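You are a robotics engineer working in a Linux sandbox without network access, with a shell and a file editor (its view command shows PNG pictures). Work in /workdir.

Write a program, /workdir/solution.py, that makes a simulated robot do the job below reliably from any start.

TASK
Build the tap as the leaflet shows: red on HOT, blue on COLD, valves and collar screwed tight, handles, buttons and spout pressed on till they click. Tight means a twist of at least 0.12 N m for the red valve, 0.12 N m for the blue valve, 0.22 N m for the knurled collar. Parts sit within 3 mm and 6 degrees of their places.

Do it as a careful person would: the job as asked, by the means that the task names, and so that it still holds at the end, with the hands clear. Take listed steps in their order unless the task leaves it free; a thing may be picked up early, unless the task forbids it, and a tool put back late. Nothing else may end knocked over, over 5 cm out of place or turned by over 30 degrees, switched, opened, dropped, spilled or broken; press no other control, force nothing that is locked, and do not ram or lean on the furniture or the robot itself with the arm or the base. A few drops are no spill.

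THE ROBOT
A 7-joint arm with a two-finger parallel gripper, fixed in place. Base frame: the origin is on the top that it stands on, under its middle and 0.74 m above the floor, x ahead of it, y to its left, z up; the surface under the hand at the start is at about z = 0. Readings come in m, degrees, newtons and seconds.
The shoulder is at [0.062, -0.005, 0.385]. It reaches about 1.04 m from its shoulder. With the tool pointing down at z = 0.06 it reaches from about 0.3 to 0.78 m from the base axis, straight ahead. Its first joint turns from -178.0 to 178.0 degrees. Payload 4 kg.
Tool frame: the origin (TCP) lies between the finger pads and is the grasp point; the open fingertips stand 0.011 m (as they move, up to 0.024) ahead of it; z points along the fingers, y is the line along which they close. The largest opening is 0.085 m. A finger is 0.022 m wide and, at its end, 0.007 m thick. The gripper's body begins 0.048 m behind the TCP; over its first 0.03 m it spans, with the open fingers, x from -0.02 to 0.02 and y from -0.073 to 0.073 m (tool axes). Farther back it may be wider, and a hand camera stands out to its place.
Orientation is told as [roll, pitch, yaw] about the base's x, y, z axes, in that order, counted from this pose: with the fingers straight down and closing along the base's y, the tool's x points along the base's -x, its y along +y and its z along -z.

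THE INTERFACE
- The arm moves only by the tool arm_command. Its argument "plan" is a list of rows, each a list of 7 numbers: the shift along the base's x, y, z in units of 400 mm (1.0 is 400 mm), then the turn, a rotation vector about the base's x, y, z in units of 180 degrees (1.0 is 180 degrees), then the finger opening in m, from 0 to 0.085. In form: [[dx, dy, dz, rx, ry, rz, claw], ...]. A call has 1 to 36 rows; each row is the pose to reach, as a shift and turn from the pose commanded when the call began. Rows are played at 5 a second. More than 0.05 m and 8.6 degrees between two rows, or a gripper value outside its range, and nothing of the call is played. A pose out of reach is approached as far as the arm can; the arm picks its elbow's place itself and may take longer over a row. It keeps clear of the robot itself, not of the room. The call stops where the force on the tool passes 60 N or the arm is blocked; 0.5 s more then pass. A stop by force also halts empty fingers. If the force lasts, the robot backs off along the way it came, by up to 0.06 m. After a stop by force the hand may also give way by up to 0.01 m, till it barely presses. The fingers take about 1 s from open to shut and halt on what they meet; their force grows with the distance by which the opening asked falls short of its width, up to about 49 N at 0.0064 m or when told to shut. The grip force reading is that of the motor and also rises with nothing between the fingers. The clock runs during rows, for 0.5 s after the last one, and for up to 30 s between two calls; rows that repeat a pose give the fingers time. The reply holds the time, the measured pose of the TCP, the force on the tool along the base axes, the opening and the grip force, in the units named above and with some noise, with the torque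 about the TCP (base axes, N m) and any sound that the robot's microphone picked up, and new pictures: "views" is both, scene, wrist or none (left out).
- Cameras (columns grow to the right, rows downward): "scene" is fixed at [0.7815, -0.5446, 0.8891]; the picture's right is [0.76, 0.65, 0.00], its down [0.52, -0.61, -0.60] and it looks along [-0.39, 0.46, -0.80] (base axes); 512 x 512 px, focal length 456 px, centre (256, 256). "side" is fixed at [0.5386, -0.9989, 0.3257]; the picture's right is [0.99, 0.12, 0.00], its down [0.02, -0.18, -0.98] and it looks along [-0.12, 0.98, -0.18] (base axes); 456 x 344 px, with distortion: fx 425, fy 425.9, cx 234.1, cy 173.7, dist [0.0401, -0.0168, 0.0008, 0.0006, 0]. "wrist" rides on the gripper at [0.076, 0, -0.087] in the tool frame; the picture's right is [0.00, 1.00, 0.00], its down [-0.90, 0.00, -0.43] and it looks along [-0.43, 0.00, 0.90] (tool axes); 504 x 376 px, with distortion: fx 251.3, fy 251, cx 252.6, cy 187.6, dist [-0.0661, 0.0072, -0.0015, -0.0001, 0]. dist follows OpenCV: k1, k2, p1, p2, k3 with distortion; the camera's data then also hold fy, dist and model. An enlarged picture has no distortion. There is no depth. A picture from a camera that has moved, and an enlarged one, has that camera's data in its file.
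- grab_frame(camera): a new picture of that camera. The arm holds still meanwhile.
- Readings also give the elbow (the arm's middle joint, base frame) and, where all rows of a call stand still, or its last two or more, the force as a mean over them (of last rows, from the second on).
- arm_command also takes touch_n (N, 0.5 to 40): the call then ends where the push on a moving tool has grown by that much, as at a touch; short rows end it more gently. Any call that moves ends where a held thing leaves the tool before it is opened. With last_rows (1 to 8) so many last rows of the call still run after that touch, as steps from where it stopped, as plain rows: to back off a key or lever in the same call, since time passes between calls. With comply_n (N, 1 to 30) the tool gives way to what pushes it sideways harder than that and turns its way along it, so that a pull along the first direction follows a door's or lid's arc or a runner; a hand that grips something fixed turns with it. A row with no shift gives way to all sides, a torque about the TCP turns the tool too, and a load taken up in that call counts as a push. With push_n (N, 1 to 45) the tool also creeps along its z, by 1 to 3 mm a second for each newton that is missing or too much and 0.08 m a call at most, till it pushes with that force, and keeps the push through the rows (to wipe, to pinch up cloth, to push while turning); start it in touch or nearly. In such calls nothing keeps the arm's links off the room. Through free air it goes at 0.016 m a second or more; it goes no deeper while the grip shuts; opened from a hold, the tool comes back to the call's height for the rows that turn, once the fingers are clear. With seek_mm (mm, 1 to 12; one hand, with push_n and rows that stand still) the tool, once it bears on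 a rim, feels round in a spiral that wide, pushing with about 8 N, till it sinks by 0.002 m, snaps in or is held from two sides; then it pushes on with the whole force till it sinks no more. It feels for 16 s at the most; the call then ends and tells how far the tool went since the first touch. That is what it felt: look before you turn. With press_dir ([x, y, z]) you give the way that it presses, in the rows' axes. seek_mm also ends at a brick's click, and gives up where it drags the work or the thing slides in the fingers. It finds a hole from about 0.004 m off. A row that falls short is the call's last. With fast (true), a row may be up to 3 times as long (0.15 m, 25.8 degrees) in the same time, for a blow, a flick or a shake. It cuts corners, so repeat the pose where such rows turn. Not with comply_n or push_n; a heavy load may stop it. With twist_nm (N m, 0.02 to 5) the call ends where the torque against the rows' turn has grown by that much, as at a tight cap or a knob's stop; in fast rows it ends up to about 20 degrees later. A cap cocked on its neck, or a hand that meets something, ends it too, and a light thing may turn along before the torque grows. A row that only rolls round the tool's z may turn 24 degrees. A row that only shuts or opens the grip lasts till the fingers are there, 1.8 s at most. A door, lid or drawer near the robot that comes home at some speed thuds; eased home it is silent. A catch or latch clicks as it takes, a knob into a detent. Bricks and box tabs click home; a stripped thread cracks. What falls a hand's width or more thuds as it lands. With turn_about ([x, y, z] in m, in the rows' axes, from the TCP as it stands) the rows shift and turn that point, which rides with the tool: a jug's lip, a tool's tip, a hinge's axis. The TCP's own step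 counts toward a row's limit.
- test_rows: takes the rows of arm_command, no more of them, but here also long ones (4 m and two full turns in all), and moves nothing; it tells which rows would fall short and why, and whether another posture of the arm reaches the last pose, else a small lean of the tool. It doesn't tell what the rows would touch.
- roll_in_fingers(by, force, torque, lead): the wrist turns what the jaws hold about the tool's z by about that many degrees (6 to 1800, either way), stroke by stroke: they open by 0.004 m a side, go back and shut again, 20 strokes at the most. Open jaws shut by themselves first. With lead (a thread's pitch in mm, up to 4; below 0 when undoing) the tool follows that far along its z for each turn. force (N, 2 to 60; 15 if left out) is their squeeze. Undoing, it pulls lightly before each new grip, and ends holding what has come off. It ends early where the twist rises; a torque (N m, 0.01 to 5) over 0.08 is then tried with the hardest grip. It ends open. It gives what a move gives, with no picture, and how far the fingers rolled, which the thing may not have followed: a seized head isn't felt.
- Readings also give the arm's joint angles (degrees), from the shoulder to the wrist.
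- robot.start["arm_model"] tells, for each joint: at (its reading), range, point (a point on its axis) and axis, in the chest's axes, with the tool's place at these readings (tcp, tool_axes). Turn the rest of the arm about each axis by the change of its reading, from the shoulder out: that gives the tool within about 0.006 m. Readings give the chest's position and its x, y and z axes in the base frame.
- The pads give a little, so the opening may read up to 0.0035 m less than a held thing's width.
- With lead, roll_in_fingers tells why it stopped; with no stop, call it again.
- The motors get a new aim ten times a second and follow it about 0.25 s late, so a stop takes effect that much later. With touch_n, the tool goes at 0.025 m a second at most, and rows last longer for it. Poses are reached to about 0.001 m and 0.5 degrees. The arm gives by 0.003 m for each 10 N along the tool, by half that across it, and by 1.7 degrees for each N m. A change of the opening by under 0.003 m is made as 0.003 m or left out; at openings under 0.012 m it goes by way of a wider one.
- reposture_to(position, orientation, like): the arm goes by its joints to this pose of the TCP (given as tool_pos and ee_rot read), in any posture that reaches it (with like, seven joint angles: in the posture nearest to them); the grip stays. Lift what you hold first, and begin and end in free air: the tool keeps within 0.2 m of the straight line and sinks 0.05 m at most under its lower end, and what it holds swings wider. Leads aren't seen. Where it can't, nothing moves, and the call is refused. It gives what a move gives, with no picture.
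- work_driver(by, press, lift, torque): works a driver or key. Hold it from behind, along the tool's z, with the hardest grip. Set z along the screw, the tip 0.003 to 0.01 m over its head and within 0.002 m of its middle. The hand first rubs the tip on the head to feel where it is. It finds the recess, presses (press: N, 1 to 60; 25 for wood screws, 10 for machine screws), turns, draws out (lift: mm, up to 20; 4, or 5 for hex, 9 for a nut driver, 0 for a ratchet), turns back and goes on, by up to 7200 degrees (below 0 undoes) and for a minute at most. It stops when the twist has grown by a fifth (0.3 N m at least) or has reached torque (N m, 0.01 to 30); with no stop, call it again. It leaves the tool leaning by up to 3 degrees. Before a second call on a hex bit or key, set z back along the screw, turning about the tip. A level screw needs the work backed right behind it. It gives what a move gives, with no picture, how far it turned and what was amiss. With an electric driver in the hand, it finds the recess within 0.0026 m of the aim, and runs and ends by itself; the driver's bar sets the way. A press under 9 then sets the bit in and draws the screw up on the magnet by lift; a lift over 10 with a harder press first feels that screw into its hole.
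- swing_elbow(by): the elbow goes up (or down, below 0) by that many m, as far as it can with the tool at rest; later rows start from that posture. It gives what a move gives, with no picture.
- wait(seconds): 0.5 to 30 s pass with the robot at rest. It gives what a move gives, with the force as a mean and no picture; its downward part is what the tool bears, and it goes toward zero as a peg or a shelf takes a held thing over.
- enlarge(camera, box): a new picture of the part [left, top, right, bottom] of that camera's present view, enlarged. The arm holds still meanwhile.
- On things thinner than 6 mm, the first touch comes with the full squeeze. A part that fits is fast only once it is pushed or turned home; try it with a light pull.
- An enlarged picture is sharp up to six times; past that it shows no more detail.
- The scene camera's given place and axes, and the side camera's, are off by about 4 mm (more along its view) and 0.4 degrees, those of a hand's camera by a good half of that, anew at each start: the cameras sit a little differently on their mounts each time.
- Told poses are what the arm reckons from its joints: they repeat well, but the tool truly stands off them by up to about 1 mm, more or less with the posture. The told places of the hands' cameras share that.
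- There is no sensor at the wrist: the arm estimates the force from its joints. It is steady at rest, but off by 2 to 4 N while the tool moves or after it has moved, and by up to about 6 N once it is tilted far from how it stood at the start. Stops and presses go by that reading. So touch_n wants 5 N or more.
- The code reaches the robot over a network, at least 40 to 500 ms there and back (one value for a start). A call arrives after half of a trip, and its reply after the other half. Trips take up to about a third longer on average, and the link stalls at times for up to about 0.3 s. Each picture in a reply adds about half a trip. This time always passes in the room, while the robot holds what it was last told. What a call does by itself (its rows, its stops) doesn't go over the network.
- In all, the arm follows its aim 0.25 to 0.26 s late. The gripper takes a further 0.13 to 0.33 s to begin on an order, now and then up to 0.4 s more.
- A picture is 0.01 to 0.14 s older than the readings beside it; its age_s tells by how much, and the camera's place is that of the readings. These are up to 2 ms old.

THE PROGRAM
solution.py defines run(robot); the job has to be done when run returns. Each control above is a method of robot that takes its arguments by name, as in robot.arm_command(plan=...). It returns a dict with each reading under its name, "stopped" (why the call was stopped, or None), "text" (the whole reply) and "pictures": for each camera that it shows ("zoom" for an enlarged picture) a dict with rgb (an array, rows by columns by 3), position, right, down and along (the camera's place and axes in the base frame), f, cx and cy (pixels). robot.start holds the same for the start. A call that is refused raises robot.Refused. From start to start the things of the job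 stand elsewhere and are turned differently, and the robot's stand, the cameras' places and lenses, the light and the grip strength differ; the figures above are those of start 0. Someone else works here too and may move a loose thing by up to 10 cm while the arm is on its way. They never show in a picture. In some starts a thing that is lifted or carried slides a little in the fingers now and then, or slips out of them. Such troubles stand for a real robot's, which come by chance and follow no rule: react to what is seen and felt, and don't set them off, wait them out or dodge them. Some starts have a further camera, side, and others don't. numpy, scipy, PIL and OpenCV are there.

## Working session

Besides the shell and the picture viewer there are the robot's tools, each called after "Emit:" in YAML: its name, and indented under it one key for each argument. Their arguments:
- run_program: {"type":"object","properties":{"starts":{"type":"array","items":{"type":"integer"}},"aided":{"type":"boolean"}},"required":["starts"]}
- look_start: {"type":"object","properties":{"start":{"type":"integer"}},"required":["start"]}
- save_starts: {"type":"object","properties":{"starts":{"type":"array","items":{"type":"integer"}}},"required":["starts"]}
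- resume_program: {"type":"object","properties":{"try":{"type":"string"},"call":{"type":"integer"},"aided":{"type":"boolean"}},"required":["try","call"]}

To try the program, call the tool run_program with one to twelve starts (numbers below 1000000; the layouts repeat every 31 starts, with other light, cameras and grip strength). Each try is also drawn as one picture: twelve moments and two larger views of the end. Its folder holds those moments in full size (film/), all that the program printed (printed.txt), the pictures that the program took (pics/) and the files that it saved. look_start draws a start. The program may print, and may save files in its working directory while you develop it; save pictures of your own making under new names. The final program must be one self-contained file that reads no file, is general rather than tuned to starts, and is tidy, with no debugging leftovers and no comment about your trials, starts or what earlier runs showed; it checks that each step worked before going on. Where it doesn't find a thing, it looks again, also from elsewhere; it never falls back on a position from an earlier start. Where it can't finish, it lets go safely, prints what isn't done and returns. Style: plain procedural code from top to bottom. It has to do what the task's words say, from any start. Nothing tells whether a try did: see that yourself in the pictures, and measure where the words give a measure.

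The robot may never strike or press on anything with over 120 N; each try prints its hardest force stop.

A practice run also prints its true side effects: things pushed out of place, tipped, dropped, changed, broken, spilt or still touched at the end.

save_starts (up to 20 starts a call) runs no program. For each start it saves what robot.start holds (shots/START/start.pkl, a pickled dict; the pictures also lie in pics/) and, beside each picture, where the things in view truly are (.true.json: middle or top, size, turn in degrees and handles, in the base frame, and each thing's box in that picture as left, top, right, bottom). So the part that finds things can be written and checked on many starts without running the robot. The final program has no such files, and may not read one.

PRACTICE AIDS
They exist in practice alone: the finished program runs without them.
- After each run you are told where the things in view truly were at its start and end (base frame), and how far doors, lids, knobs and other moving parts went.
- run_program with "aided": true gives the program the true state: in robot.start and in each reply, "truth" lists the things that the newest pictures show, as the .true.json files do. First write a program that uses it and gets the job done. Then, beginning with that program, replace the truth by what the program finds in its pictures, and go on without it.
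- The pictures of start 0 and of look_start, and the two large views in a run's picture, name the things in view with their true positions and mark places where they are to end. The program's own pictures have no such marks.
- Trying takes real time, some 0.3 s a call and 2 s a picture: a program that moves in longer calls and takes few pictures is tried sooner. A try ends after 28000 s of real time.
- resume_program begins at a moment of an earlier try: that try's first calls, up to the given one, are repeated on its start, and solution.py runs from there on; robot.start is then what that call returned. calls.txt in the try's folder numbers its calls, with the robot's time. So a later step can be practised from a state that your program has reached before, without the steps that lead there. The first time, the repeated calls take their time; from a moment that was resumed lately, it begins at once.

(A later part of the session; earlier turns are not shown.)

```bash
cd /workdir && wc -l src/*.py && cat src/a_geo.py src/c_things.py
```

```text
  220 src/a_geo.py
  286 src/b_see.py
   93 src/c_things.py
  310 src/d_arm.py
  253 src/e_look.py
  133 src/f_plan.py
  298 src/g_job.py
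   43 src/h_run.py
 1636 total
"""Assemble the kitchen tap as its leaflet shows.

Shapes are given in mm; everything else is in m and degrees. A pose is a 4 x 4 matrix.
The tap's frame has its origin on the table under the middle column, x towards COLD and
y away from the labels. A part's frame has z along its axis, from the end that goes in first.
"""
import itertools
import math
import re
from types import SimpleNamespace

import cv2
import numpy as np
from scipy.spatial.transform import Rotation

MM = 0.001
X, Y, Z = np.eye(3)


# ---------------------------------------------------------------- poses

def shift(*vector):
    pose = np.eye(4)
    pose[:3, 3] = np.ravel(vector)
    return pose


def turn(axis, degrees):
    pose = np.eye(4)
    pose[:3, :3] = cv2.Rodrigues(np.asarray(axis, float) * math.radians(degrees))[0]
    return pose


def turn_about(point, axis, degrees):
    return shift(point) @ turn(axis, degrees) @ shift(-point)


def inverse(pose):
    return np.linalg.inv(pose)


def carry(pose, points):
    return np.asarray(points) @ pose[:3, :3].T + pose[:3, 3]


def norm(vectors):
    return np.linalg.norm(vectors, axis=-1)


def unit(vectors):
    return vectors / (norm(vectors)[..., None] + 1e-15)


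def angle_between(a, b):
    return math.degrees(math.acos(np.clip(unit(a) @ unit(b), -1, 1)))


def turn_between(start, end):
    """Rotation vector, in degrees about the base axes, from one pose to another."""
    return Rotation.from_matrix(end[:3, :3] @ start[:3, :3].T).as_rotvec(degrees=True)


def heading(vector):
    return math.degrees(math.atan2(vector[1], vector[0]))


def wrapped(degrees, period=360):
    return (degrees + period / 2) % period - period / 2


def ramp(values, low, high):
    return np.clip((values - low) / (high - low), 0, 1)


# ---------------------------------------------------------------- shapes

BRASS, RED, BLUE, WHITE, WOOD, PAPER, BACKGROUND, PLAIN = range(8)


def skin(rings, paints):
    """Mesh of quadrilaterals over a stack of closed rings, with one paint for each band."""
    a = np.asarray(rings) * MM
    b = np.roll(a, -1, axis=1)
    faces = np.stack([a[:-1], b[:-1], b[1:], a[1:]], axis=2)
    normals = unit(np.cross(b[1:] - a[:-1], a[1:] - b[:-1]))
    paint = np.repeat(np.array(paints)[:, None], a.shape[1], axis=1)
    edges = np.concatenate([np.stack([a[1:-1], b[1:-1]], 2), np.stack([a[:-1], a[1:]], 2)])
    sides = np.concatenate([np.stack([normals[:-1], normals[1:]], 2),
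                            np.stack([normals, np.roll(normals, 1, axis=1)], 2)])
    sharp = (sides[:, :, 0] * sides[:, :, 1]).sum(-1) < 0.82
    sharp[:len(a) - 2] |= paint[:-1] != paint[1:]
    return {'faces': faces.reshape(-1, 4, 3), 'normals': normals.reshape(-1, 3), 'paint': paint.ravel(),
            'edges': edges.reshape(-1, 2, 3), 'sides': sides.reshape(-1, 2, 3), 'sharp': sharp.ravel()}


def circle(facets):
    angles = np.linspace(0, 2 * math.pi, facets, endpoint=False)
    return np.c_[np.cos(angles), np.sin(angles), 0 * angles]


def turned(profile, facets):
    """Solid of revolution; a profile point is (radius, height, paint from there on)."""
    return skin([circle(facets) * r + Z * z for r, z, _ in profile], [p[2] for p in profile[:-1]])


def block(x, y, z, paint):
    corners = np.array([[x[0], y[0], 0], [x[1], y[0], 0], [x[1], y[1], 0], [x[0], y[1], 0]], float)
    middle = corners * 0 + corners.mean(0)
    return skin([middle + Z * z[0], corners + Z * z[0], corners + Z * z[1], middle + Z * z[1]], [paint] * 3)


def placed(mesh, pose):
    return dict(mesh, faces=carry(pose, mesh['faces']), edges=carry(pose, mesh['edges']),
                normals=mesh['normals'] @ pose[:3, :3].T, sides=mesh['sides'] @ pose[:3, :3].T)


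def joined(*meshes):
    return {key: np.concatenate([mesh[key] for mesh in meshes]) for key in meshes[0]}


def surface_points(mesh, spacing):
    points = []
    for a, b, c, d in mesh['faces']:
        s = np.linspace(0, 1, 2 + int(max(norm(b - a), norm(c - d)) / spacing))[:, None, None]
        t = np.linspace(0, 1, 2 + int(max(norm(d - a), norm(c - b)) / spacing))[None, :, None]
        points.append(((a + (b - a) * s) * (1 - t) + (d + (c - d) * s) * t).reshape(-1, 3))
    points = np.concatenate(points)
    return points[np.unique(np.round(points / (0.7 * spacing)), axis=0, return_index=True)[1]]


def painted(paint, *points):
    return [(r, z, paint) for r, z in points]


def valve_mesh(colour, facets, corner=30):
    """The cameras see the hexagon's corners 30 degrees from where the fingers and the table meet them."""
    barrel = painted(colour, (0, 0), (8, 0), (9.4, 1.5)) + painted(BRASS, (9.4, 6), (9.4, 20))
    hexagon = painted(BRASS, (0, 20), (13.85, 20), (13.85, 30), (0, 30))
    stem = painted(colour, (9.4, 30), (9.4, 32.5)) + painted(BRASS, (3.9, 32.5), (3.9, 54.9), (2.6, 56), (0, 56))
    return joined(turned(barrel, facets), placed(turned(hexagon, 6), turn(Z, corner)), turned(stem, facets))


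def shroud_mesh(_, facets):
    outside = painted(BRASS, (4.9, 16), (15, 16), (15, 0), (18.5, 0), (18.5, 13.8), (17.5, 14.5), (17.5, 19.2),
                      (17.1, 20))
    return turned(outside + painted(PLAIN, (4.9, 20), (4.9, 16)), facets)


def handle_mesh(colour, facets):
    hub = (painted(PLAIN, (0, 12), (4.3, 12)) + painted(colour, (4.3, 0), (11, 0))
           + painted(BRASS, (11, 5.6), (11, 21.1), (10.55, 22), (6.9, 22), (6.3, 20.5), (6.3, 15), (0, 15)))
    arm = painted(BRASS, (4.15, 10.3)) + painted(colour, (4.15, 19.1), (5.85, 22.25), (5.85, 26), (2.85, 29), (0, 29))
    arms = [placed(turned(arm, facets // 2), turn(Z, yaw) @ shift(0, 0, 14 * MM) @ turn(Y, 90))
            for yaw in range(0, 360, 90)]
    return joined(turned(hub, facets), *arms)


def button_mesh(colour, facets):
    peg = painted(PLAIN, (0, 0), (4.8, 0), (5.7, 1))
    return turned(peg + painted(colour, (5.7, 5.4), (9.46, 5.4), (9.46, 13.4), (7, 16), (0, 16)), facets)


def liner_mesh(_, facets):
    outside = painted(WHITE, (10.8, 0), (12.9, 0), (12.9, 22.6), (16, 22.6), (16, 31.2), (12.1, 31.2))
    return turned(outside + painted(PLAIN, (10.8, 30.15), (10.8, 0)), facets)


def collar_mesh(_, facets):
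    outside = painted(BRASS, (11, 21), (17.5, 21), (17.5, 0), (21.4, 0), (21.4, 23.6), (20.8, 24.2), (12.2, 24.2))
    return turned(outside + painted(PLAIN, (11, 22.9), (11, 21)), facets)


def spout_line(length):
    """Pose on the spout's centre line, so many mm from its foot; the nozzle is towards -y."""
    bent = np.clip(length - 92.5, 0, 50 * math.pi)
    return (shift(0, -50 * MM, min(length, 92.5) * MM) @ turn(X, math.degrees(bent / 50))
            @ shift(0, 50 * MM, max(length - 92.5 - bent, 0) * MM))


def spout_mesh(_, facets):
    leg = [(10.4, s) for s in range(2, 90, 12)]
    bend = [(10.4, s) for s in np.linspace(92.5, 92.5 + 50 * math.pi, facets)]
    profile = [(0, 0), (9, 0)] + leg + bend + [(10.4, 257.5), (12, 257.5), (12, 270.5), (0, 270.5)]
    rings = [carry(spout_line(s), circle(facets) * r * MM) / MM for r, s in profile]
    return skin(rings, [BRASS] * (len(rings) - 1))


def column_mesh(x, facets):
    side = [(26, 20), (26, 24), (18.45, 29), (18.45, 68.8), (18, 70), (11.25, 70), (10.05, 68.7), (10.05, 50)]
    middle = [(20, 20), (20, 69.3), (19.4, 70), (17.1, 70), (17.1, 80.8), (16.3, 82), (14.2, 82), (13, 81), (13, 50)]
    return placed(turned(painted(BRASS, (0, 20), *(side if x else middle), (0, 50)), facets), shift(x * MM, 0, 0))


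def body_mesh(facets):
    pipes = [placed(turned(painted(BRASS, (9, 18), (9, 73)), facets), shift(0, 0, 35 * MM) @ turn(Y, side))
             for side in (-90, 90)]
    return joined(*pipes, *[column_mesh(x, facets) for x in (-90, 0, 90)])


def labels_mesh():
    labels = [(block(x, (-45, -31), (20, 20.2), colour), block(x, (-50.2, -50), (5, 15), colour))
              for x, colour in (((-112, -68), RED), ((68, 112), BLUE))]
    return joined(*itertools.chain(*labels))


def wood_mesh(length, width, height):
    """A wooden block with the two tabs that bolt it to the table."""
    tabs = [block(sorted([side * length / 2, side * (length / 2 + 21)]), (-11, 11), (0, 4), PLAIN) for side in (-1, 1)]
    return joined(block((-length / 2, length / 2), (-width / 2, width / 2), (0, height), WOOD), *tabs)


def leaflet_mesh():
    """A leaning sheet, ruled into panels, on a flat foot."""
    panels = [block((x, x + 81), (-0.5, 0), z, PAPER) for x in np.arange(-202.5, 200, 81) for z in ((9, 141), (141, 273))]
    sheet = joined(block((-210, 210), (0, 2), (0, 304), PAPER), *panels)
    return joined(placed(sheet, shift(0, -96 * MM, 0) @ turn(X, -30)), block((-210, 210), (-90, 96), (0, 2), PLAIN))


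def middle_of(mesh):
    return (mesh['faces'].min((0, 1)) + mesh['faces'].max((0, 1))) / 2


# ---------------------------------------------------------------- things

ROUND = range(0, 360, 15)


def resting(mesh, tilt, yaw):
    """Pose of a mesh that is tipped by that much and rests with its middle over the origin."""
    pose = turn(Z, yaw) @ tilt @ shift(-middle_of(mesh))
    return shift(0, 0, -carry(pose, mesh['faces'])[..., 2].min()) @ pose


def new_thing(name, mesh, rough, paint, step, reach, rests):
    """step and reach tell how finely and how far round a patch of its paint a thing is looked for."""
    return SimpleNamespace(name=name, kind=name, mesh=mesh, rough=rough, paint=paint, step=step * MM, reach=reach * MM,
                           rests=rests, tumbles=[], points=surface_points(rough, min(step, 6) * MM), pose=None,
                           size=norm(np.ptp(mesh['faces'], axis=(0, 1))), last_seen=None, done=False)


def new_fixtures():
    board, rack, holder = wood_mesh(280, 100, 20), wood_mesh(120, 40, 16), wood_mesh(50, 50, 32)
    sheet, half_round = leaflet_mesh(), [turn(Z, yaw) for yaw in range(0, 180, 12)]
    return (new_thing('tap', joined(body_mesh(32), board), joined(body_mesh(10), board), BRASS, 7, 70, half_round),
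            new_thing('leaflet', sheet, sheet, PAPER, 8, 110, [turn(Z, yaw) for yaw in range(-32, 33, 4)]),
            new_thing('rack', rack, rack, WOOD, 5, 50, half_round),
            new_thing('holder', holder, holder, WOOD, 4, 30, half_round))


def waist(centre, width, depth, turns, across=X, cost=0):
    """Places to grip, repeated round a part's axis; depth is how far the pads reach below the centre."""
    return [SimpleNamespace(centre=carry(turn(Z, degrees), centre) * MM, across=carry(turn(Z, degrees), across),
                            width=width * MM, depth=depth * MM, cost=cost) for degrees in turns]


def ends(length, depth):
    """Places to grip a part that lies on its side from end to end."""
    return waist((0, 0, length / 2), length, depth, [0], Z, 1) + waist((0, 0, length / 2), length, depth, [0], -Z, 1)


def new_part(kind, paint, x):
    """landing is the height at which a part comes to rest on the tap, home that at which it is fast."""
    make, step, reach, period, tilts, landing, home = {
        'valve': (valve_mesh, 3, 33, 60, [(X, 90), (X, 0)], 55, 50),
        'shroud': (shroud_mesh, 2.5, 20, 15, [(X, 0), (X, 90), (X, 180)], 70, 70),
        'handle': (handle_mesh, 3, 33, 90, [(X, 0), (X, 180), (X, 27), (X, 153)], 94.8, 93),
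        'button': (button_mesh, 2, 12, 15, [(X, 0), (X, 90), (X, 50), (X, 180)], 112, 110),
        'liner': (liner_mesh, 2.5, 20, 15, [(X, 0), (X, 82), (X, 180)], 79, 60),
        'collar': (collar_mesh, 2.5, 25, 15, [(X, 0), (X, 90), (X, 180)], 75.2, 70.5),
        'spout': (spout_mesh, 5, 90, 360, [(X, 3), (Y, 90), (Y, -90)], 54.5, 52.5)}[kind]
    mesh = make(paint, 32)
    solid = valve_mesh(paint, 32, 0) if kind == 'valve' else mesh
    rests = [[resting(solid, turn(axis, tilt), yaw) for yaw in range(0, 360 if tilt % 180 else period, 15)]
             for axis, tilt in tilts]
    if kind == 'spout':
        rests[0] = [shift(0, 0, 4 * MM) @ rest for rest in rests[0]]
    name = {RED: 'red ', BLUE: 'blue '}.get(paint, '') + kind + {-90: ' on HOT', 0: '', 90: ' on COLD'}[x]
    part = new_thing(name, mesh, make(paint, 12), paint, step, reach, rests[0])
    part.kind, part.solid, part.period, part.tumbles = kind, solid, period, sum(rests[1:], [])
    part.x, part.landing, part.home = x * MM, landing * MM, home * MM
    part.spins = {'handle': (0, 90, 180, 270), 'button': (0, 180) if paint == RED else (0,), 'spout': (0,)}.get(kind, ROUND)
    part.waists = {
        'valve': (waist((0, 0, 33), 27.7, 10, range(0, 360, 60)) + waist((0, 0, 33), 24, 10, range(30, 360, 60))
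                  + ends(56, 5.5)),
        'shroud': waist((0, 0, 10), 37, 7, ROUND) + ends(20, 7),
        'handle': (waist((0, 0, 14), 58, 9, range(0, 360, 90)) + waist((0, 24, 14), 11.7, 8, range(0, 360, 90))
                   + waist((0, 24, 14), 11.7, 8, range(0, 360, 90), -X)),
        'button': waist((0, 0, 10), 19, 4.5, ROUND) + ends(16, 4.5),
        'liner': waist((0, 0, 27), 32, 4.5, ROUND) + ends(31.2, 7),
        'collar': waist((0, 0, 17), 42.8, 7.5, ROUND) + ends(24.2, 7),
        'spout': (waist((0, -3, 105), 21, 15, [0]) + waist((0, -3, 105), 21, 15, [0], -X, 1)
                  + waist((0, -4.8, 114), 21, 12, [0], X, 1) + waist((0, -4.8, 114), 21, 12, [0], -X, 2)
                  + waist((0, 0, 75), 21, 8, ROUND, X, 3))}[kind]
    return part


def new_parts():
    """The parts in the order of the leaflet."""
    return [new_part(*part) for part in (
        ('valve', RED, -90), ('valve', BLUE, 90), ('shroud', BRASS, -90), ('shroud', BRASS, 90),
        ('handle', RED, -90), ('handle', BLUE, 90), ('button', RED, -90), ('button', BLUE, 90),
        ('liner', WHITE, 0), ('collar', BRASS, 0), ('spout', BRASS, 0))]


def attitudes(part):
    """Poses of a part with its middle at the origin, turned every way in steps of about 20 degrees."""
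    return [turn(Z, yaw) @ turn(X, tilt) @ turn(Z, spin) @ shift(-middle_of(part.mesh)) for tilt in range(0, 181, 18)
            for yaw in np.linspace(0, 360, max(round(18 * math.sin(math.radians(tilt))), 1), endpoint=False)
            for spin in np.linspace(0, part.period, round(part.period / 22), endpoint=False)]


def centre_of(thing, pose=None):
    return carry(thing.pose if pose is None else pose, middle_of(thing.mesh))
```

```bash
cd /workdir && cat src/d_arm.py
```

```text
# ---------------------------------------------------------------- the arm

class Mishap(Exception):
    """A step did not go as it should."""


now = SimpleNamespace()

SHOULDER = np.array([0.06, 0, 0.3847])
UPPER_ARM, FOREARM, HAND = 0.4207, 0.3144, 0.3093
JOINT_LOW, JOINT_HIGH = np.array([(-165, 165), (-120, 120), (-1, 1), (12, 140), (-165, 165), (-110, 110), (-160, 160)]).T
LEVERS = np.radians([0.9, 0.9, 0.6, 0.65, 0.35, 0.35, 0.13])
CORNERS = np.array(list(itertools.product((0, 1), repeat=3)))[:, None]
STAND = surface_points(joined(block((-105, 125), (-130, 227), (0, 102), PLAIN), block((5, 115), (-55, 55), (100, 450), PLAIN),
                              block((-90, -20), (140, 210), (100, 900), PLAIN)), 12 * MM)


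def tool_pose(joints):
    a, b, c, d, e, f, g = joints
    upper = shift(SHOULDER) @ turn(Z, a) @ shift(0, -0.0117, 0) @ turn(Y, b) @ turn(Z, -c)
    fore = upper @ shift(0, 0.0127, UPPER_ARM) @ turn(Y, d) @ turn(Z, -e)
    return fore @ shift(0, 0, FOREARM) @ turn(Y, f) @ turn(Z, 180 - g) @ shift(0, 0, HAND)


def postures(tool):
    """The sets of joint angles that reach a pose with the elbow straight up and with room to spare."""
    wrist = tool[:3, 3] - HAND * tool[:3, 2] - SHOULDER
    bend = math.acos(np.clip((wrist @ wrist - UPPER_ARM ** 2 - FOREARM ** 2) / (2 * UPPER_ARM * FOREARM), -1, 1))
    lean = (math.atan2(math.hypot(*wrist[:2]), wrist[2])
            - math.atan2(FOREARM * math.sin(bend), UPPER_ARM + FOREARM * math.cos(bend)))
    a, b, d = heading(wrist), math.degrees(lean), math.degrees(bend)
    rest = (turn(Z, a) @ turn(Y, b + d))[:3, :3].T @ tool[:3, :3]
    e, f, g = -heading(rest[:, 2]), math.degrees(math.acos(np.clip(rest[2, 2], -1, 1))), heading(rest[2])
    both = wrapped(np.array([[a, b, 0, d, e, f, g], [a, b, 0, d, e + 180, -f, g + 180]]))
    return list(both[((both > JOINT_LOW) & (both < JOINT_HIGH)).all(1)])


def joint_span(start, end):
    return np.abs(end - start).max()


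def fingertip(opening):
    """How far the fingertips stand ahead of the grasp point."""
    return math.sqrt(0.0575 ** 2 - (opening / 2 - 0.0066) ** 2) - 0.0338


def arm_boxes(joints, opening, load=None):
    """Low and high corners of boxes in the tool's frame: fingers, gripper, camera, wrist, forearm and load."""
    w, t = opening / 2 / MM, fingertip(opening) / MM
    finger = [((-11, w, t - 38), (11, w + 7, t)), ((-11, w + 7, t - 38), (11, w + 14, t - 6)),
              ((-17, w, -48), (17, w + 34, t - 37)), ((-22, w + 6, -48), (22, 64 + w / 4, max(t - 59, -47)))]
    other = [((low[0], -high[1], low[2]), (high[0], -low[1], high[2])) for low, high in finger]
    body = [((-22, -64 - w / 4, -98), (22, 64 + w / 4, -47)), ((-60, -48, -170), (42, 48, -78)),
            ((35, -20, -126), (105, 20, -76)), ((30, -52, -170), (80, 52, -134)), ((-52, -52, -365), (52, 52, -170))]
    forearm = (turn(Y, joints[5]) @ turn(Z, 180 - joints[6]))[2, :3]
    links = [(centre - 55, centre + 55) for centre in (-Z * HAND / MM - forearm * along for along in (100, 200))]
    boxes = np.array(finger + other + body + links) * MM
    return boxes if load is None else np.concatenate([boxes, [[load.min(0), load.max(0)]]])


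def present_boxes(joints):
    return arm_boxes(joints, now.width, carry(now.hold, now.held.points) if now.held else None)


def known_things(*left_out):
    return [thing for thing in now.things
            if thing.pose is not None and thing is not now.held and all(thing is not other for other in left_out)]


def obstacles(*left_out):
    return np.concatenate([STAND] + [carry(thing.pose, thing.points) for thing in known_things(*left_out)])


def clearance(tool, boxes, points, enough):
    """Distance from boxes that ride on the tool to the nearest point, up to enough."""
    local = tool[:3, :3].T @ (points - tool[:3, 3]).T
    for group in (boxes[:8], boxes[8:13], boxes[13:]):
        low, high = group[:, 0, :, None], group[:, 1, :, None]
        near = local[:, ((local > low.min(0) - enough) & (local < high.max(0) + enough)).all(0)]
        outside = np.maximum(np.maximum(low - near, near - high), 0)
        enough = min(enough, math.sqrt((outside ** 2).sum(1).min(initial=1)))
    return enough


def headroom(tool, boxes):
    """Height of the boxes over the table; nothing, where they leave the space round the tap."""
    corners = carry(tool, boxes[:, 0] + CORNERS * (boxes[:, 1] - boxes[:, 0]))
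    if now.tap.pose is not None and (carry(inverse(now.tap.pose), corners[:, :-3])[..., :2] > (0.68, 0.46)).any():
        return 0
    return corners[..., 2].min()


def take_readings(reply):
    now.tool = shift(reply['tool_pos'])
    now.tool[:3, :3] = Rotation.from_euler('xyz', reply['ee_rot'], degrees=True).as_matrix() * [-1, 1, -1]
    now.joints, now.force = np.array(reply['joint angles']), np.array(reply['force'])
    now.width, now.stop = min(reply['gripper_width'], 0.085), reply['stopped']
    for sound in re.findall('snap|click|pop', str(reply.get('heard'))):
        now.clicked = sound != 'pop'


def miss(goal):
    """How far the fingers are from where they would be in that pose."""
    return norm(goal[:3, 3] - now.tool[:3, 3]) + 0.03 * math.radians(norm(turn_between(now.tool, goal)))


def command(control, aim=None, **arguments):
    """Call a control. Rows count from the pose last commanded, so that is kept track of as now.aim."""
    try:
        take_readings(getattr(now.robot, control)(**arguments))
    except now.robot.Refused as refusal:
        raise Mishap(f'{control} was refused: {refusal}')
    if aim is None or now.stop or miss(aim) > 3 * MM:
        now.aim, now.aim_weight = now.tool, 0
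    else:
        now.aim_weight = 8 if control == 'reposture_to' else now.aim_weight + 1
        now.aim = shift((now.tool[:3, 3] - aim[:3, 3]) / now.aim_weight) @ aim


def stand_still():
    command('arm_command', now.aim, plan=[[0, 0, 0, 0, 0, 0, now.opening]])


def push_down(force, **options):
    command('arm_command', plan=[[0, 0, 0, 0, 0, 0, now.opening]] * 12, push_n=force, press_dir=[0, 0, -1], **options)


def set_fingers(opening):
    if abs(opening - now.opening) > MM:
        now.opening = float(min(opening, 0.085))
        stand_still()


def move(goal, step=0.04, **options):
    """Move the hand along a straight line. It may be stopped by a touch that is asked for, but by nothing else."""
    slide, spin = goal[:3, 3] - now.aim[:3, 3], turn_between(now.aim, goal)
    count = min(36, 1 + int(max(norm(slide) / step, norm(spin) / 8)))
    shares = np.arange(1, count + 1)[:, None] / count
    plan = np.c_[shares * slide / 0.4, shares * spin / 180, 0 * shares + now.opening]
    command('arm_command', goal, plan=plan.tolist(), **options)
    if now.stop and not options:
        raise Mishap(now.stop)


def lifted(pose, height):
    return shift(0, 0, height) @ pose


def settle(goal):
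    for _ in range(3):
        move(goal)
        if miss(goal) < MM:
            return
    if miss(goal) > 3 * MM:
        raise Mishap('the hand does not get to its place')


def ease_off():
    """Raise the hand till it hardly presses."""
    for _ in range(3):
        if now.force[2] > 6:
            move(lifted(now.aim, (now.force[2] - 3) * 0.3 * MM))


def line_is_clear(start, end, joints, points):
    """Whether the hand can go straight without coming much nearer to anything than it is at the start."""
    boxes, slide, spin = present_boxes(joints), end[:3, 3] - start[:3, 3], turn_between(start, end)
    needed = clearance(start, boxes, points, 12 * MM) - 2 * MM
    for share in np.linspace(0, 1, 2 + int(norm(slide) / 0.01 + norm(spin) / 3))[1:]:
        tool = shift(share * slide) @ turn_about(start[:3, 3], spin, share) @ start
        if clearance(tool, boxes, points, 12 * MM) < needed or headroom(tool, boxes) <= 0:
            return False
    return True


def swing_top(start, end, points):
    """How high the hand gets in a swing between two postures; infinite if it comes near anything."""
    way, top = np.linspace(start, end, 2 + int(np.abs(end - start) @ LEVERS / 0.025)), 0
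    for joints in [*way[::-4], *way]:
        tool, boxes = tool_pose(joints), present_boxes(joints)
        if headroom(tool, boxes) < 0.03 or clearance(tool, boxes, points, 0.02) < 0.02:
            return math.inf
        top = max(top, tool[2, 3])
    return top


def ways_out(tool, joints, points):
    """Poses, with their joint angles, to which the hand can back straight off; the nearest first."""
    inwards = unit(SHOULDER - tool[:3, 3]) * (1, 1, 0)
    for distance in (0.04, 0.08, 0.14, 0.2):
        for way in (Z, -tool[:3, 2], unit(Z + inwards), unit(0.3 * Z - tool[:3, 2] * (1, 1, 0))):
            pose = shift(distance * way) @ tool
            nearest = min(postures(pose), key=lambda other: joint_span(joints, other), default=None)
            if nearest is not None and line_is_clear(tool, pose, joints, points):
                yield pose, nearest
                break


def back_off():
    for pose, _ in list(itertools.islice(ways_out(now.tool, now.joints, obstacles()), 2))[-1:]:
        move(pose)


def swing(end):
    """Go to these joint angles, all joints together, in stages that tip a held part only a little."""
    downs = [tool_pose(joints)[2, :3] for joints in np.linspace(now.joints, end, 12)]
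    tipping = sum(angle_between(a, b) for a, b in zip(downs, downs[1:])) if now.held else 0
    for joints in np.linspace(now.joints, end, 2 + int(max(joint_span(now.joints[:6], end[:6]) / 60, tipping / 30)))[1:]:
        tool = tool_pose(joints)
        orientation = Rotation.from_matrix(tool[:3, :3] * [-1, 1, -1]).as_euler('xyz', degrees=True)
        try:
            command('reposture_to', tool, position=tool[:3, 3].tolist(), orientation=orientation.tolist(),
                    like=joints.tolist())
        except Mishap:
            for step in np.linspace(now.joints, joints, 6)[1:]:
                move(tool_pose(step))
        if now.stop:
            raise Mishap(now.stop)


def routes(first, last):
    """Ways between two postures, as lists of postures: direct, or by a posture near the middle."""
    yield [first, last]
    for b, d, e, f in itertools.product((0, -8, -16, -26, -40), (0, -20, 20), (0, -50, 50), (0, -30, 30)):
        bend = (first + last) / 2 * (1, 1, 0, 1, 1, 1, 1) + (0, b, 0, d, e, f, 0)
        if ((bend > JOINT_LOW) & (bend < JOINT_HIGH)).all():
            yield [first, bend, last]


def best_route(goal, joints, points):
    """The pose to back off to and the postures to swing through on a short, low and clear way to a goal."""
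    def judge(option):
        top = max(swing_top(a, b, points) for a, b in zip(option[1], option[1][1:]))
        return (10 if now.held else 1) * (top - max(now.tool[2, 3], goal[2, 3])), option

    def clear_ends(pose, posture):
        found = ((other, angles, norm(other[:3, 3] - pose[:3, 3]))
                 for other, angles in itertools.chain([(pose, posture)], ways_out(pose, posture, points)))
        return list(itertools.islice((end for end in found if swing_top(end[1], end[1], points) < math.inf), 3))

    return cheapest([(2 * (out + back) + norm(np.diff(route, axis=0) * LEVERS).sum() + 0.1 * len(route), (pose, route))
                     for (pose, first, out), (_, last, back)
                     in itertools.product(clear_ends(now.tool, now.joints), clear_ends(goal, joints))
                     for route in routes(first, last)], judge, 0.1)[1]


def travel(goal, joints):
    """Take the hand to a pose and posture by a way that is clear of everything known."""
    points = obstacles()
    if (miss(goal) < 0.1 and norm(turn_between(now.tool, goal)) < 20 and joint_span(now.joints, joints) < 70
            and line_is_clear(now.tool, goal, joints, points)):
        return move(goal)
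    for _ in range(3):
        start, route = best_route(goal, joints, points) or (None, None)
        if route is None:
            break
        if miss(start) < MM:
            for posture in route[1:]:
                swing(posture)
            return move(goal)
        move(start)
    raise Mishap('there is no clear way for the arm')


def cheapest(options, judge, slack=0.5):
    """Of (cost, option) pairs the best, as (cost, result); judge(option) gives a further cost and the result."""
    best, possible = (math.inf, None), 0
    for cost, option in sorted(options, key=lambda pair: pair[0]):
        if cost + slack >= best[0] or possible >= 16:
            break
        further, result = judge(option)
        possible += further < math.inf
        if cost + further < best[0]:
            best = (cost + further, result)
    return best


def awkwardness(tool, rise, start):
    """Cost of working with the hand between a pose and one so much higher, and the joint angles at the top."""
    best = (math.inf, None)
    for low, high in itertools.product(postures(tool), postures(lifted(tool, rise))):
        cost = (0.8 * (angle_between(tool[:3, 2], -Z) / 30) ** 2 + joint_span(start, high) / 120
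                + (joint_span(low, high) / 40) ** 2 + 1 - ramp(min(abs(low[5]), abs(high[5])), 3, 18))
        best = min(best, (cost, high), key=lambda pair: pair[0])
    return best


def go_to_any(poses, costs, rise=0):
    """Travel to the handiest of some poses, or so much above it. Returns the one chosen."""
    points = obstacles()

    def judge(option):
        top = lifted(option[0], rise)
        boxes = present_boxes(option[1])
        gap = min(clearance(top, boxes, points, 0.02), headroom(top, boxes))
        return (0.02 - gap) * 100 if gap > 5 * MM else math.inf, option

    rated = [(awkwardness(pose, rise, now.joints), pose) for pose in poses]
    choice = cheapest([(cost + more, (pose, joints)) for ((cost, joints), pose), more in zip(rated, costs)], judge)[1]
    if choice is None:
        raise Mishap('the place is out of reach')
    travel(lifted(choice[0], rise), choice[1])
    return choice[0]


def hand_pose(point, side, tilt=0):
    """The tool at a point, with its camera towards that side; tilt lifts the camera."""
    return shift(point) @ turn(Z, side) @ turn(Y, -tilt) @ turn(X, 180)
```

```bash
cd /workdir && cat src/f_plan.py
```

```text
# ---------------------------------------------------------------- choosing grips

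LIFT = 0.055


def grips(part, pose):
    """Ways to hold a part that rests in that pose: a cost, the tool's pose and the waist."""
    for place in part.waists:
        across = pose[:3, :3] @ place.across
        if abs(across[2]) > 0.4:
            continue
        down = unit(across[2] * across - Z)
        level = shift(carry(pose, place.centre))
        level[:3, :3] = np.c_[np.cross(across, down), across, down]
        for tilt in (0, 15, -15, 30, -30, 45, -45, 60):
            sine, cosine = abs(math.sin(math.radians(tilt))), math.cos(math.radians(tilt))
            half = min(22 * MM, place.depth / (sine + 1e-9)) / 2
            on_pad = (np.sign(tilt) * (half - 11 * MM), 0, fingertip(place.width) - (place.depth - half * sine) / cosine)
            leaning = turn(Y, tilt) @ shift(-np.array(on_pad))
            for aside, up in itertools.product((0, 4, -4, 7, -7), (0, 0.45)):
                yield place.cost + (aside / 4) ** 2 + 3 * up, level @ shift(aside * MM, 0, -up * place.depth) @ leaning, place


def finger_room(tool, joints, width, rise, own, others):
    """Cost of coming down to a pose between things and shutting the fingers there, and the best opening."""
    shut = arm_boxes(joints, width)
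    most = clearance(tool, shut, others, 8 * MM) if headroom(tool, shut) > MM else 0
    points, best = np.concatenate([own, others]), (MM, None)
    for spare in (16 * MM, 10 * MM, 6 * MM):
        gap, boxes = min(most, spare / 2), arm_boxes(joints, width + spare)
        for height in (0, 0.012, 0.03, rise):
            if gap > best[0]:
                gap = clearance(lifted(tool, height), boxes, points, gap)
        if gap > best[0]:
            best = (gap, width + spare)
    return (5 * (1 - best[0] / (8 * MM)) ** 2, best[1]) if best[1] else (math.inf, None)


def stack_top(part):
    """Height of the column that a part goes on, with what is on it already."""
    below = [other for other in now.parts if other.done and other.x == part.x]
    return max([0.07 if part.x else 0.082] + [other.home + other.mesh['faces'][..., 2].max() for other in below])


def seats(part):
    """The poses in which a part may come to rest on the tap, and how far over them it hovers first."""
    poses = [now.tap.pose @ shift(part.x, 0, part.landing) @ turn(Z, spin) for spin in part.spins]
    return poses, stack_top(part) + 0.03 - part.landing


def choose_put(part, hold, width, targets, rise, start, others):
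    """The best of some poses to put a part in that is held in this way, and its cost."""
    def judge(option):
        target, tool, joints = option
        cost, opening = finger_room(tool, joints, width, rise, carry(target, part.points), others)
        return cost, SimpleNamespace(target=target, joints=joints, opening=opening, rise=rise)

    options = []
    for target in targets:
        tool = target @ inverse(hold)
        cost, joints = awkwardness(tool, rise, start) if tool[2, 2] < -0.4 else (math.inf, None)
        options.append((cost, (target, tool, joints)))
    return cheapest(options, judge, 1)


def choose_grip(part, pose, targets_for, others):
    """The best grip on a part in that pose that also lets it be put in one of the poses from targets_for."""
    def judge(option):
        tool, place, joints = option
        cost, opening = finger_room(tool, joints, place.width, LIFT, own, others)
        hold = inverse(tool) @ pose
        if opening:
            cost += choose_put(part, hold, place.width, *targets_for(tool, place), joints, others)[0]
        return cost, SimpleNamespace(hold=hold, width=place.width, joints=joints, opening=opening)

    own, options = carry(pose, part.points), []
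    for extra, tool, place in grips(part, pose):
        cost, joints = awkwardness(tool, LIFT, now.joints)
        options.append((cost + extra, (tool, place, joints)))
    return cheapest(options, judge, 1.5)[1]


def grip_for_seat(part, pose, others):
    on_tap, rise = seats(part)
    return choose_grip(part, pose, lambda _, place: (on_tap if norm(place.centre[:2]) < 5 * MM else [], rise), others)


def free_spots(part, others):
    """A few places on the table with room all round, in easy reach and away from its edges."""
    offsets = np.array(list(itertools.product(np.arange(-0.5, 0.51, 0.025), np.arange(-0.3, 0.2, 0.025), [0])))
    spots, others = carry(now.tap.pose, offsets) * (1, 1, 0), others[::3]
    room = np.array([(norm(others[:, :2] - spot[:2]) - 0.7 * np.minimum(others[:, 2], 0.15)).min() for spot in spots])
    costs = (5 * abs(norm((spots - SHOULDER)[:, :2]) - 0.52) + norm(spots - centre_of(part)) + 2 * norm(offsets)
             + 10 * np.maximum(0.2 - spots[:, 0], 0) + 60 * np.maximum(0.035 + part.size / 2 - room, 0))
    for _ in range(3):
        spot = spots[np.argmin(costs)]
        costs[norm(spots - spot) < 0.1] = math.inf
        yield spot


def table_poses(part, pose, spot, across=X, tilt=None):
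    """Poses at a spot in which to put a part down: as it lies in that pose, or tipped about the fingers' line."""
    change = 0 if tilt is None else angle_between(pose[:3, 2], Z) - tilt
    for way in (1, -1):
        attitude = turn(across, way * change) @ shift(-pose[:3, 3]) @ pose
        if tilt is None or abs(angle_between(attitude[:3, 2], Z) - tilt) < 12:
            first = resting(part.solid, attitude, 0)
            return [shift(spot) @ turn(Z, yaw) @ first for yaw in ROUND]
    return []


def plan_pick(part):
    """A grip that takes a part to the tap or else to a free spot, where it lies more upright or can be gripped better."""
    def righted(tool, _=None):
        return table_poses(part, part.pose, spot, tool[:3, 1], 0 if tilt < 105 else tilt - 103), LIFT

    others, tilt = obstacles(part), angle_between(part.pose[:3, 2], Z)
    grip, part.detour = grip_for_seat(part, part.pose, others), []
    if grip:
        return grip
    for spot in free_spots(part, others):
        grip = part.kind not in ('valve', 'spout') and choose_grip(part, part.pose, righted, others)
        if grip:
            part.detour = righted(part.pose @ inverse(grip.hold))[0]
            return grip
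        poses = table_poses(part, part.pose, spot)
        part.detour = [pose for pose in poses[::2] if grip_for_seat(part, pose, others)] or poses
        grip = choose_grip(part, part.pose, lambda *_: (part.detour, LIFT), others)
        if grip:
            return grip
    raise Mishap('there is no room to grip it')
```

```bash
cd /workdir && cat src/g_job.py src/h_run.py
```

```text
# ---------------------------------------------------------------- handling a part

def with_letter(view, part, pose):
    """A button's pose with x along its letter's right; other parts keep theirs."""
    if part.kind != 'button':
        return pose
    degrees, sureness = letter_turn(view, pose, part.paint)
    return pose @ turn(Z, wrapped(degrees, 360 / len(part.spins))) if sureness > 0.5 else pose


def lose(part, reason):
    part.last_seen, part.pose = now.tool[:3, 3] if now.held else centre_of(part), None
    now.held = None
    raise Mishap(reason)


def look_again(part):
    """Measure a loose part from close by."""
    view = look('wrist', centre_of(part), part.size + 0.04)
    score, pose = examine(view, part, [part.pose], 0.012)
    if score < LIKE_ENOUGH:
        lose(part, 'it is not where it was')
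    part.pose = with_letter(view, part, pose)


def reach_down(tool):
    move(tool, step=0.005, touch_n=12)
    if miss(tool) > 3 * MM:
        move(lifted(tool, LIFT))
        raise Mishap('the fingers met something on the way down')


def pick_up(part):
    for _ in range(4):
        grip, planned = plan_pick(part), part.pose
        set_fingers(grip.opening)
        travel(lifted(part.pose @ inverse(grip.hold), LIFT), grip.joints)
        look_again(part)
        if part.kind == 'button':
            grip.hold = grip.hold @ turn(Z, heading((inverse(planned) @ part.pose)[:, 0]))
        tool, others = part.pose @ inverse(grip.hold), obstacles(part)
        targets = (part.detour, LIFT) if part.detour else seats(part)
        opening = finger_room(tool, now.joints, grip.width, LIFT, carry(part.pose, part.points), others)[1]
        if (opening and miss(lifted(tool, LIFT)) < 0.012
                and choose_put(part, grip.hold, grip.width, *targets, now.joints, others)[1]):
            break
    else:
        raise Mishap('no grip suits it')
    set_fingers(opening)
    settle(lifted(tool, 0.03))
    reach_down(tool)
    set_fingers(0)
    if not -5 * MM < now.width - grip.width < 2.5 * MM:
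        set_fingers(opening)
        move(lifted(tool, LIFT))
        raise Mishap('the fingers did not close on it')
    now.held, now.hold, now.held_width, now.tries, now.clicked = part, inverse(now.tool) @ part.pose, now.width, 0, False
    now.hold[1, 3] = grip.hold[1, 3]
    move(lifted(tool, LIFT), step=0.02)


def check_hold(part):
    if now.width < 3 * MM:
        lose(part, 'it slipped out of the fingers')


def measure_hold(part, more_views=()):
    """See how the part truly sits between the fingers. Returns whether it could be made out."""
    check_hold(part)
    expected, others = now.tool @ now.hold, other_meshes(part)
    views = [look('wrist', centre_of(part, expected), part.size + 0.02), *more_views]
    pose, edges = fit(views, part.mesh, expected, [2 * MM, 0.3 * MM, MM, 1, 2, 1], 2 * MM, now.tool, others)
    if edges < 0.6:
        pads = carry(now.tool, (0, 0, fingertip(now.width) - 8 * MM))
        turned_poses = [turn_about(pads, now.tool[:3, 1], degrees) @ expected for degrees in range(-40, 41, 5)]
        slides = grid(1.5 * MM, 0.014)[:, [0, 2, 1]] @ now.tool[:3, :3].T
        slid = search(views[:1], part.rough, turned_poses, part.step / 2, slides)[0][1]
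        slid, found = fit(views, part.mesh, slid, [3 * MM, 0.3 * MM, 3 * MM, 1, 6, 2], 2 * MM, now.tool, others)
        pose, edges = (slid, found) if found > edges + 0.03 else (pose, edges)
    if edges > 0.35:
        now.hold = inverse(now.tool) @ with_letter(views[0], part, pose)
    return edges > 0.35


def column_in(view, part):
    """The tap's pose, corrected by where this view shows the column that a part goes on."""
    below = [other for other in now.parts if other.done and other.x == part.x]
    stack = joined(column_mesh(part.x / MM, 32), *[placed(other.mesh, inverse(now.tap.pose) @ other.pose) for other in below])
    pose, edges = fit([view], stack, now.tap.pose, [MM, MM, 0.1 * MM, 0, 0, 0], 1.5 * MM, others=other_meshes(now.tap, *below))
    return pose if edges > 0.3 else now.tap.pose


def let_go(part, opening, rise):
    """Ease off, open the fingers and lift the hand."""
    ease_off()
    part.pose, now.held = now.tool @ now.hold, None
    set_fingers(opening)
    move(lifted(now.aim, rise), step=0.02)


def put_on_table(part):
    """Put the held part down on a free spot: as planned, else upright, else as it lay."""
    def choices():
        yield part.detour
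        for spot in free_spots(part, others):
            if part.kind not in ('valve', 'spout'):
                yield table_poses(part, now.tool @ now.hold, spot, now.tool[:3, 1], 0)
            yield table_poses(part, part.pose, spot)

    check_hold(part)
    others = obstacles()
    puts = (choose_put(part, now.hold, now.held_width, targets, LIFT, now.joints, others)[1] for targets in choices())
    put = next(filter(None, puts), None)
    if not put:
        raise Mishap('there is no room to put it down')
    travel(lifted(put.target, LIFT) @ inverse(now.hold), put.joints)
    measure_hold(part)
    tool = put.target @ inverse(now.hold)
    move(lifted(tool, 0.015))
    move(lifted(tool, -4 * MM), step=2 * MM, touch_n=6)
    check_hold(part)
    let_go(part, put.opening, LIFT)
    part.last_seen, part.pose = centre_of(part), None


def press_home(deep_enough=-math.inf):
    """Push harder and harder on what the hand bears on, till it clicks or the hand is that low."""
    for force in (15, 25, 35, 45, None):
        if force:
            push_down(force)
        else:
            move(lifted(now.aim, -3 * MM), step=MM, touch_n=12)
        if now.clicked or now.tool[2, 3] < deep_enough:
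            return True
    return False


def line_up(part, put):
    """Hover over the column till the wrist camera shows the part right above it. Returns the tool's pose to go to."""
    travel(lifted(put.target, put.rise) @ inverse(now.hold), put.joints)
    for _ in range(3):
        view = look('wrist', carry(now.tap.pose, (part.x, 0, stack_top(part) - 0.005)), 0.085)
        if not measure_hold(part, [view]):
            raise Mishap('it cannot be made out between the fingers')
        target = column_in(view, part) @ inverse(now.tap.pose) @ put.target
        tool = target @ inverse(now.hold)
        put.opening = finger_room(tool, now.joints, now.held_width, put.rise, carry(target, part.points), obstacles())[1]
        if miss(lifted(tool, put.rise)) > 0.02 or not put.opening:
            break
        if miss(lifted(tool, put.rise)) < 4 * MM:
            return tool
        move(lifted(tool, put.rise))
    raise Mishap('it sits differently in the fingers')


def put_on_tap(part, put):
    """Lower the held part on to its column. A button is only set down, for it must click with one even push."""
    tool = line_up(part, put)
    settle(lifted(tool, put.rise - 0.026))
    move(lifted(tool, 0.5 * MM if part.kind == 'button' else -3 * MM), step=2 * MM, touch_n=10)
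    check_hold(part)
    if now.tool[2, 3] - tool[2, 3] > 2.5 * MM:
        push_down(12, seek_mm=4)
    if now.tool[2, 3] - tool[2, 3] > 2.5 * MM:
        move(lifted(tool, put.rise), step=0.02)
        raise Mishap('it does not go on')
    if part.kind == 'spout':
        press_home()
    let_go(part, put.opening, max(put.rise, 0.045))


def deliver(part):
    """Take the held part to the tap or, where this grip will not do, to the table."""
    check_hold(part)
    now.tries += 1
    put = choose_put(part, now.hold, now.held_width, *seats(part), now.joints, obstacles())[1]
    if put and now.tries <= 3 and not part.detour:
        put_on_tap(part, put)
    else:
        put_on_table(part)
        set_fingers(0.085)
        pin_down(part, part.last_seen)


def stand_over(part, turned_by=0):
    """Bring the open hand upright over a part on the tap."""
    set_fingers(max(now.opening, 0.05))
    above = carry(now.tap.pose, (part.x, 0, carry(part.pose, part.points)[:, 2].max() + 0.05))
    turns = np.arange(-180, 180, 15)
    go_to_any([hand_pose(above, heading(now.tool[:, 0]) + turned_by + more) for more in turns], abs(turns) / 100)


def inspect(part):
    """Measure how a part sits on its column."""
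    view = look('wrist', centre_of(part) - 0.01 * Z, part.size + 0.05)
    tap = column_in(view, part)
    score, pose = best_first(likeness([view], part, lifted(part.pose, rise), [MM, MM, 2 * MM, 2, 2, 5], 2 * MM)
                             for rise in (0, 3 * MM, -3 * MM))[0]
    if score > LIKE_ENOUGH:
        part.pose = now.tap.pose @ inverse(tap) @ with_letter(view, part, pose)
    return score > LIKE_ENOUGH


def sits(part, height):
    """Whether a part stands on its column, rightly turned and no higher than that."""
    if part.pose is None or now.held:
        return False
    pose = inverse(now.tap.pose @ shift(part.x, 0, 0)) @ part.pose
    twist = abs(wrapped(heading(pose[:, 0]), 360 / len(part.spins))) if part.spins is not ROUND else 0
    return (norm(pose[:2, 3]) < 2.5 * MM and part.home - 6 * MM < pose[2, 3] < height
            and angle_between(pose[:3, 2], Z) < 6 and twist < 4)


def seen_to_sit(part, height):
    """Look at a part on the tap, and in doubt from other sides too."""
    seen = False
    for turned_by in (0, 60, 60):
        stand_over(part, turned_by)
        if inspect(part):
            seen = True
            if sits(part, height):
                return True
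    if not seen:
        lose(part, 'it is not on its column')
    return False


def screw_tight(part):
    width, tips, torque = (0.0277, 23 * MM, 0.35) if part.kind == 'valve' else (0.043, 10 * MM, 0.45)
    set_fingers(width + 0.016)
    tool = hand_pose(carry(now.tap.pose, (part.x, 0, 0)), heading(now.aim[:, 0]))
    tool[2, 3] = part.pose[2, 3] + tips + fingertip(width)
    settle(lifted(tool, 0.025))
    reach_down(tool)
    stops = 0
    for _ in range(8):
        command('roll_in_fingers', by=90 if stops else 720, force=30, torque=torque, lead=1.5)
        now.opening = now.width
        stops = stops + 1 if 'twist' in (now.stop or '') else 0
        if stops == 2:
            break
    part.pose = lifted(part.pose, now.tool[2, 3] - tool[2, 3])
    move(lifted(now.aim, 0.06))
    return stops == 2


def press_on(part):
    """Press on a part with the fingertips. The liner is home without a click."""
    opening = 0.021 if part.kind == 'liner' else 0
    set_fingers(opening)
    top = part.home + part.mesh['faces'][..., 2].max()
    tool = hand_pose(carry(now.tap.pose, (part.x, 0, top + fingertip(opening))), heading(now.aim[:, 0]))
    settle(lifted(tool, part.landing - part.home + 0.005))
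    home = press_home(tool[2, 3] + 1.5 * MM if part.kind == 'liner' else -math.inf)
    part.pose = lifted(part.pose, now.tap.pose[2, 3] + part.home + now.tool[2, 3] - tool[2, 3] - part.pose[2, 3])
    move(lifted(now.aim, 0.06))
    return home


def fasten(part):
    """Returns whether the part was felt or heard to be fast."""
    if part.kind in ('valve', 'collar'):
        return screw_tight(part)
    if part.kind in ('handle', 'button', 'liner'):
        return press_on(part)
    return part.kind == 'shroud' or now.clicked


def fetch(part):
    """Pick a part up and put it on the tap, or first on a better spot."""
    if not now.held:
        pick_up(part)
    deliver(part)


def install(part):
    """Do one step of the leaflet, trying again after each mishap."""
    for _ in range(24):
        try:
            if part.pose is None:
                back_off()
                set_fingers(0.085)
                find_again(part)
            if not sits(part, part.landing + 3 * MM) or part.kind == 'spout' and not now.clicked:
                fetch(part)
            if part.pose is None or not on_column(part, carry(part.pose, 0.03 * Z)):
                continue
            if not seen_to_sit(part, part.landing + 3 * MM):
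                raise Mishap('it does not sit right')
            if not fasten(part) or not seen_to_sit(part, part.home + 2.8 * MM):
                raise Mishap('it is not home')
            spin = heading((inverse(now.tap.pose) @ part.pose)[:, 0])
            part.pose, part.done = now.tap.pose @ shift(part.x, 0, part.home) @ turn(Z, spin), True
            return
        except Mishap as mishap:
            print(f'{part.name}: {mishap}')


# ---------------------------------------------------------------- the job

def begin(robot):
    now.robot, now.clicked, now.held, now.hold, now.opening = robot, False, None, None, 0.085
    take_readings(robot.start)
    now.aim, now.aim_weight = now.tool, 2
    now.cameras = {name: new_camera(name, robot.start['pictures'][name]) for name in ('scene', 'wrist')}
    now.tap, now.leaflet, now.rack, now.holder = new_fixtures()
    now.parts = new_parts()
    now.things = [now.tap, now.leaflet, now.rack, now.holder, *now.parts]


def build():
    for part in now.parts:
        install(part)
        if not part.done:
            break


def withdraw():
    """Set down what is still held and take the hand up and away."""
    if now.held:
        try:
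            put_on_table(now.held)
        except Mishap:
            if now.held:
                move(lifted(now.aim, -now.tool[2, 3]), step=0.01, touch_n=6)
                let_go(now.held, now.width + 0.016, LIFT)
    back_off()


def run(robot):
    begin(robot)
    for stage in (get_to_know_the_table, build, withdraw):
        try:
            if stage is not build or now.tap.pose is not None:
                stage()
        except Mishap as mishap:
            print(mishap)
    missing = [part.name for part in now.parts if not part.done]
    print('Not done: ' + ', '.join(missing) if missing else 'The tap is built.')
```

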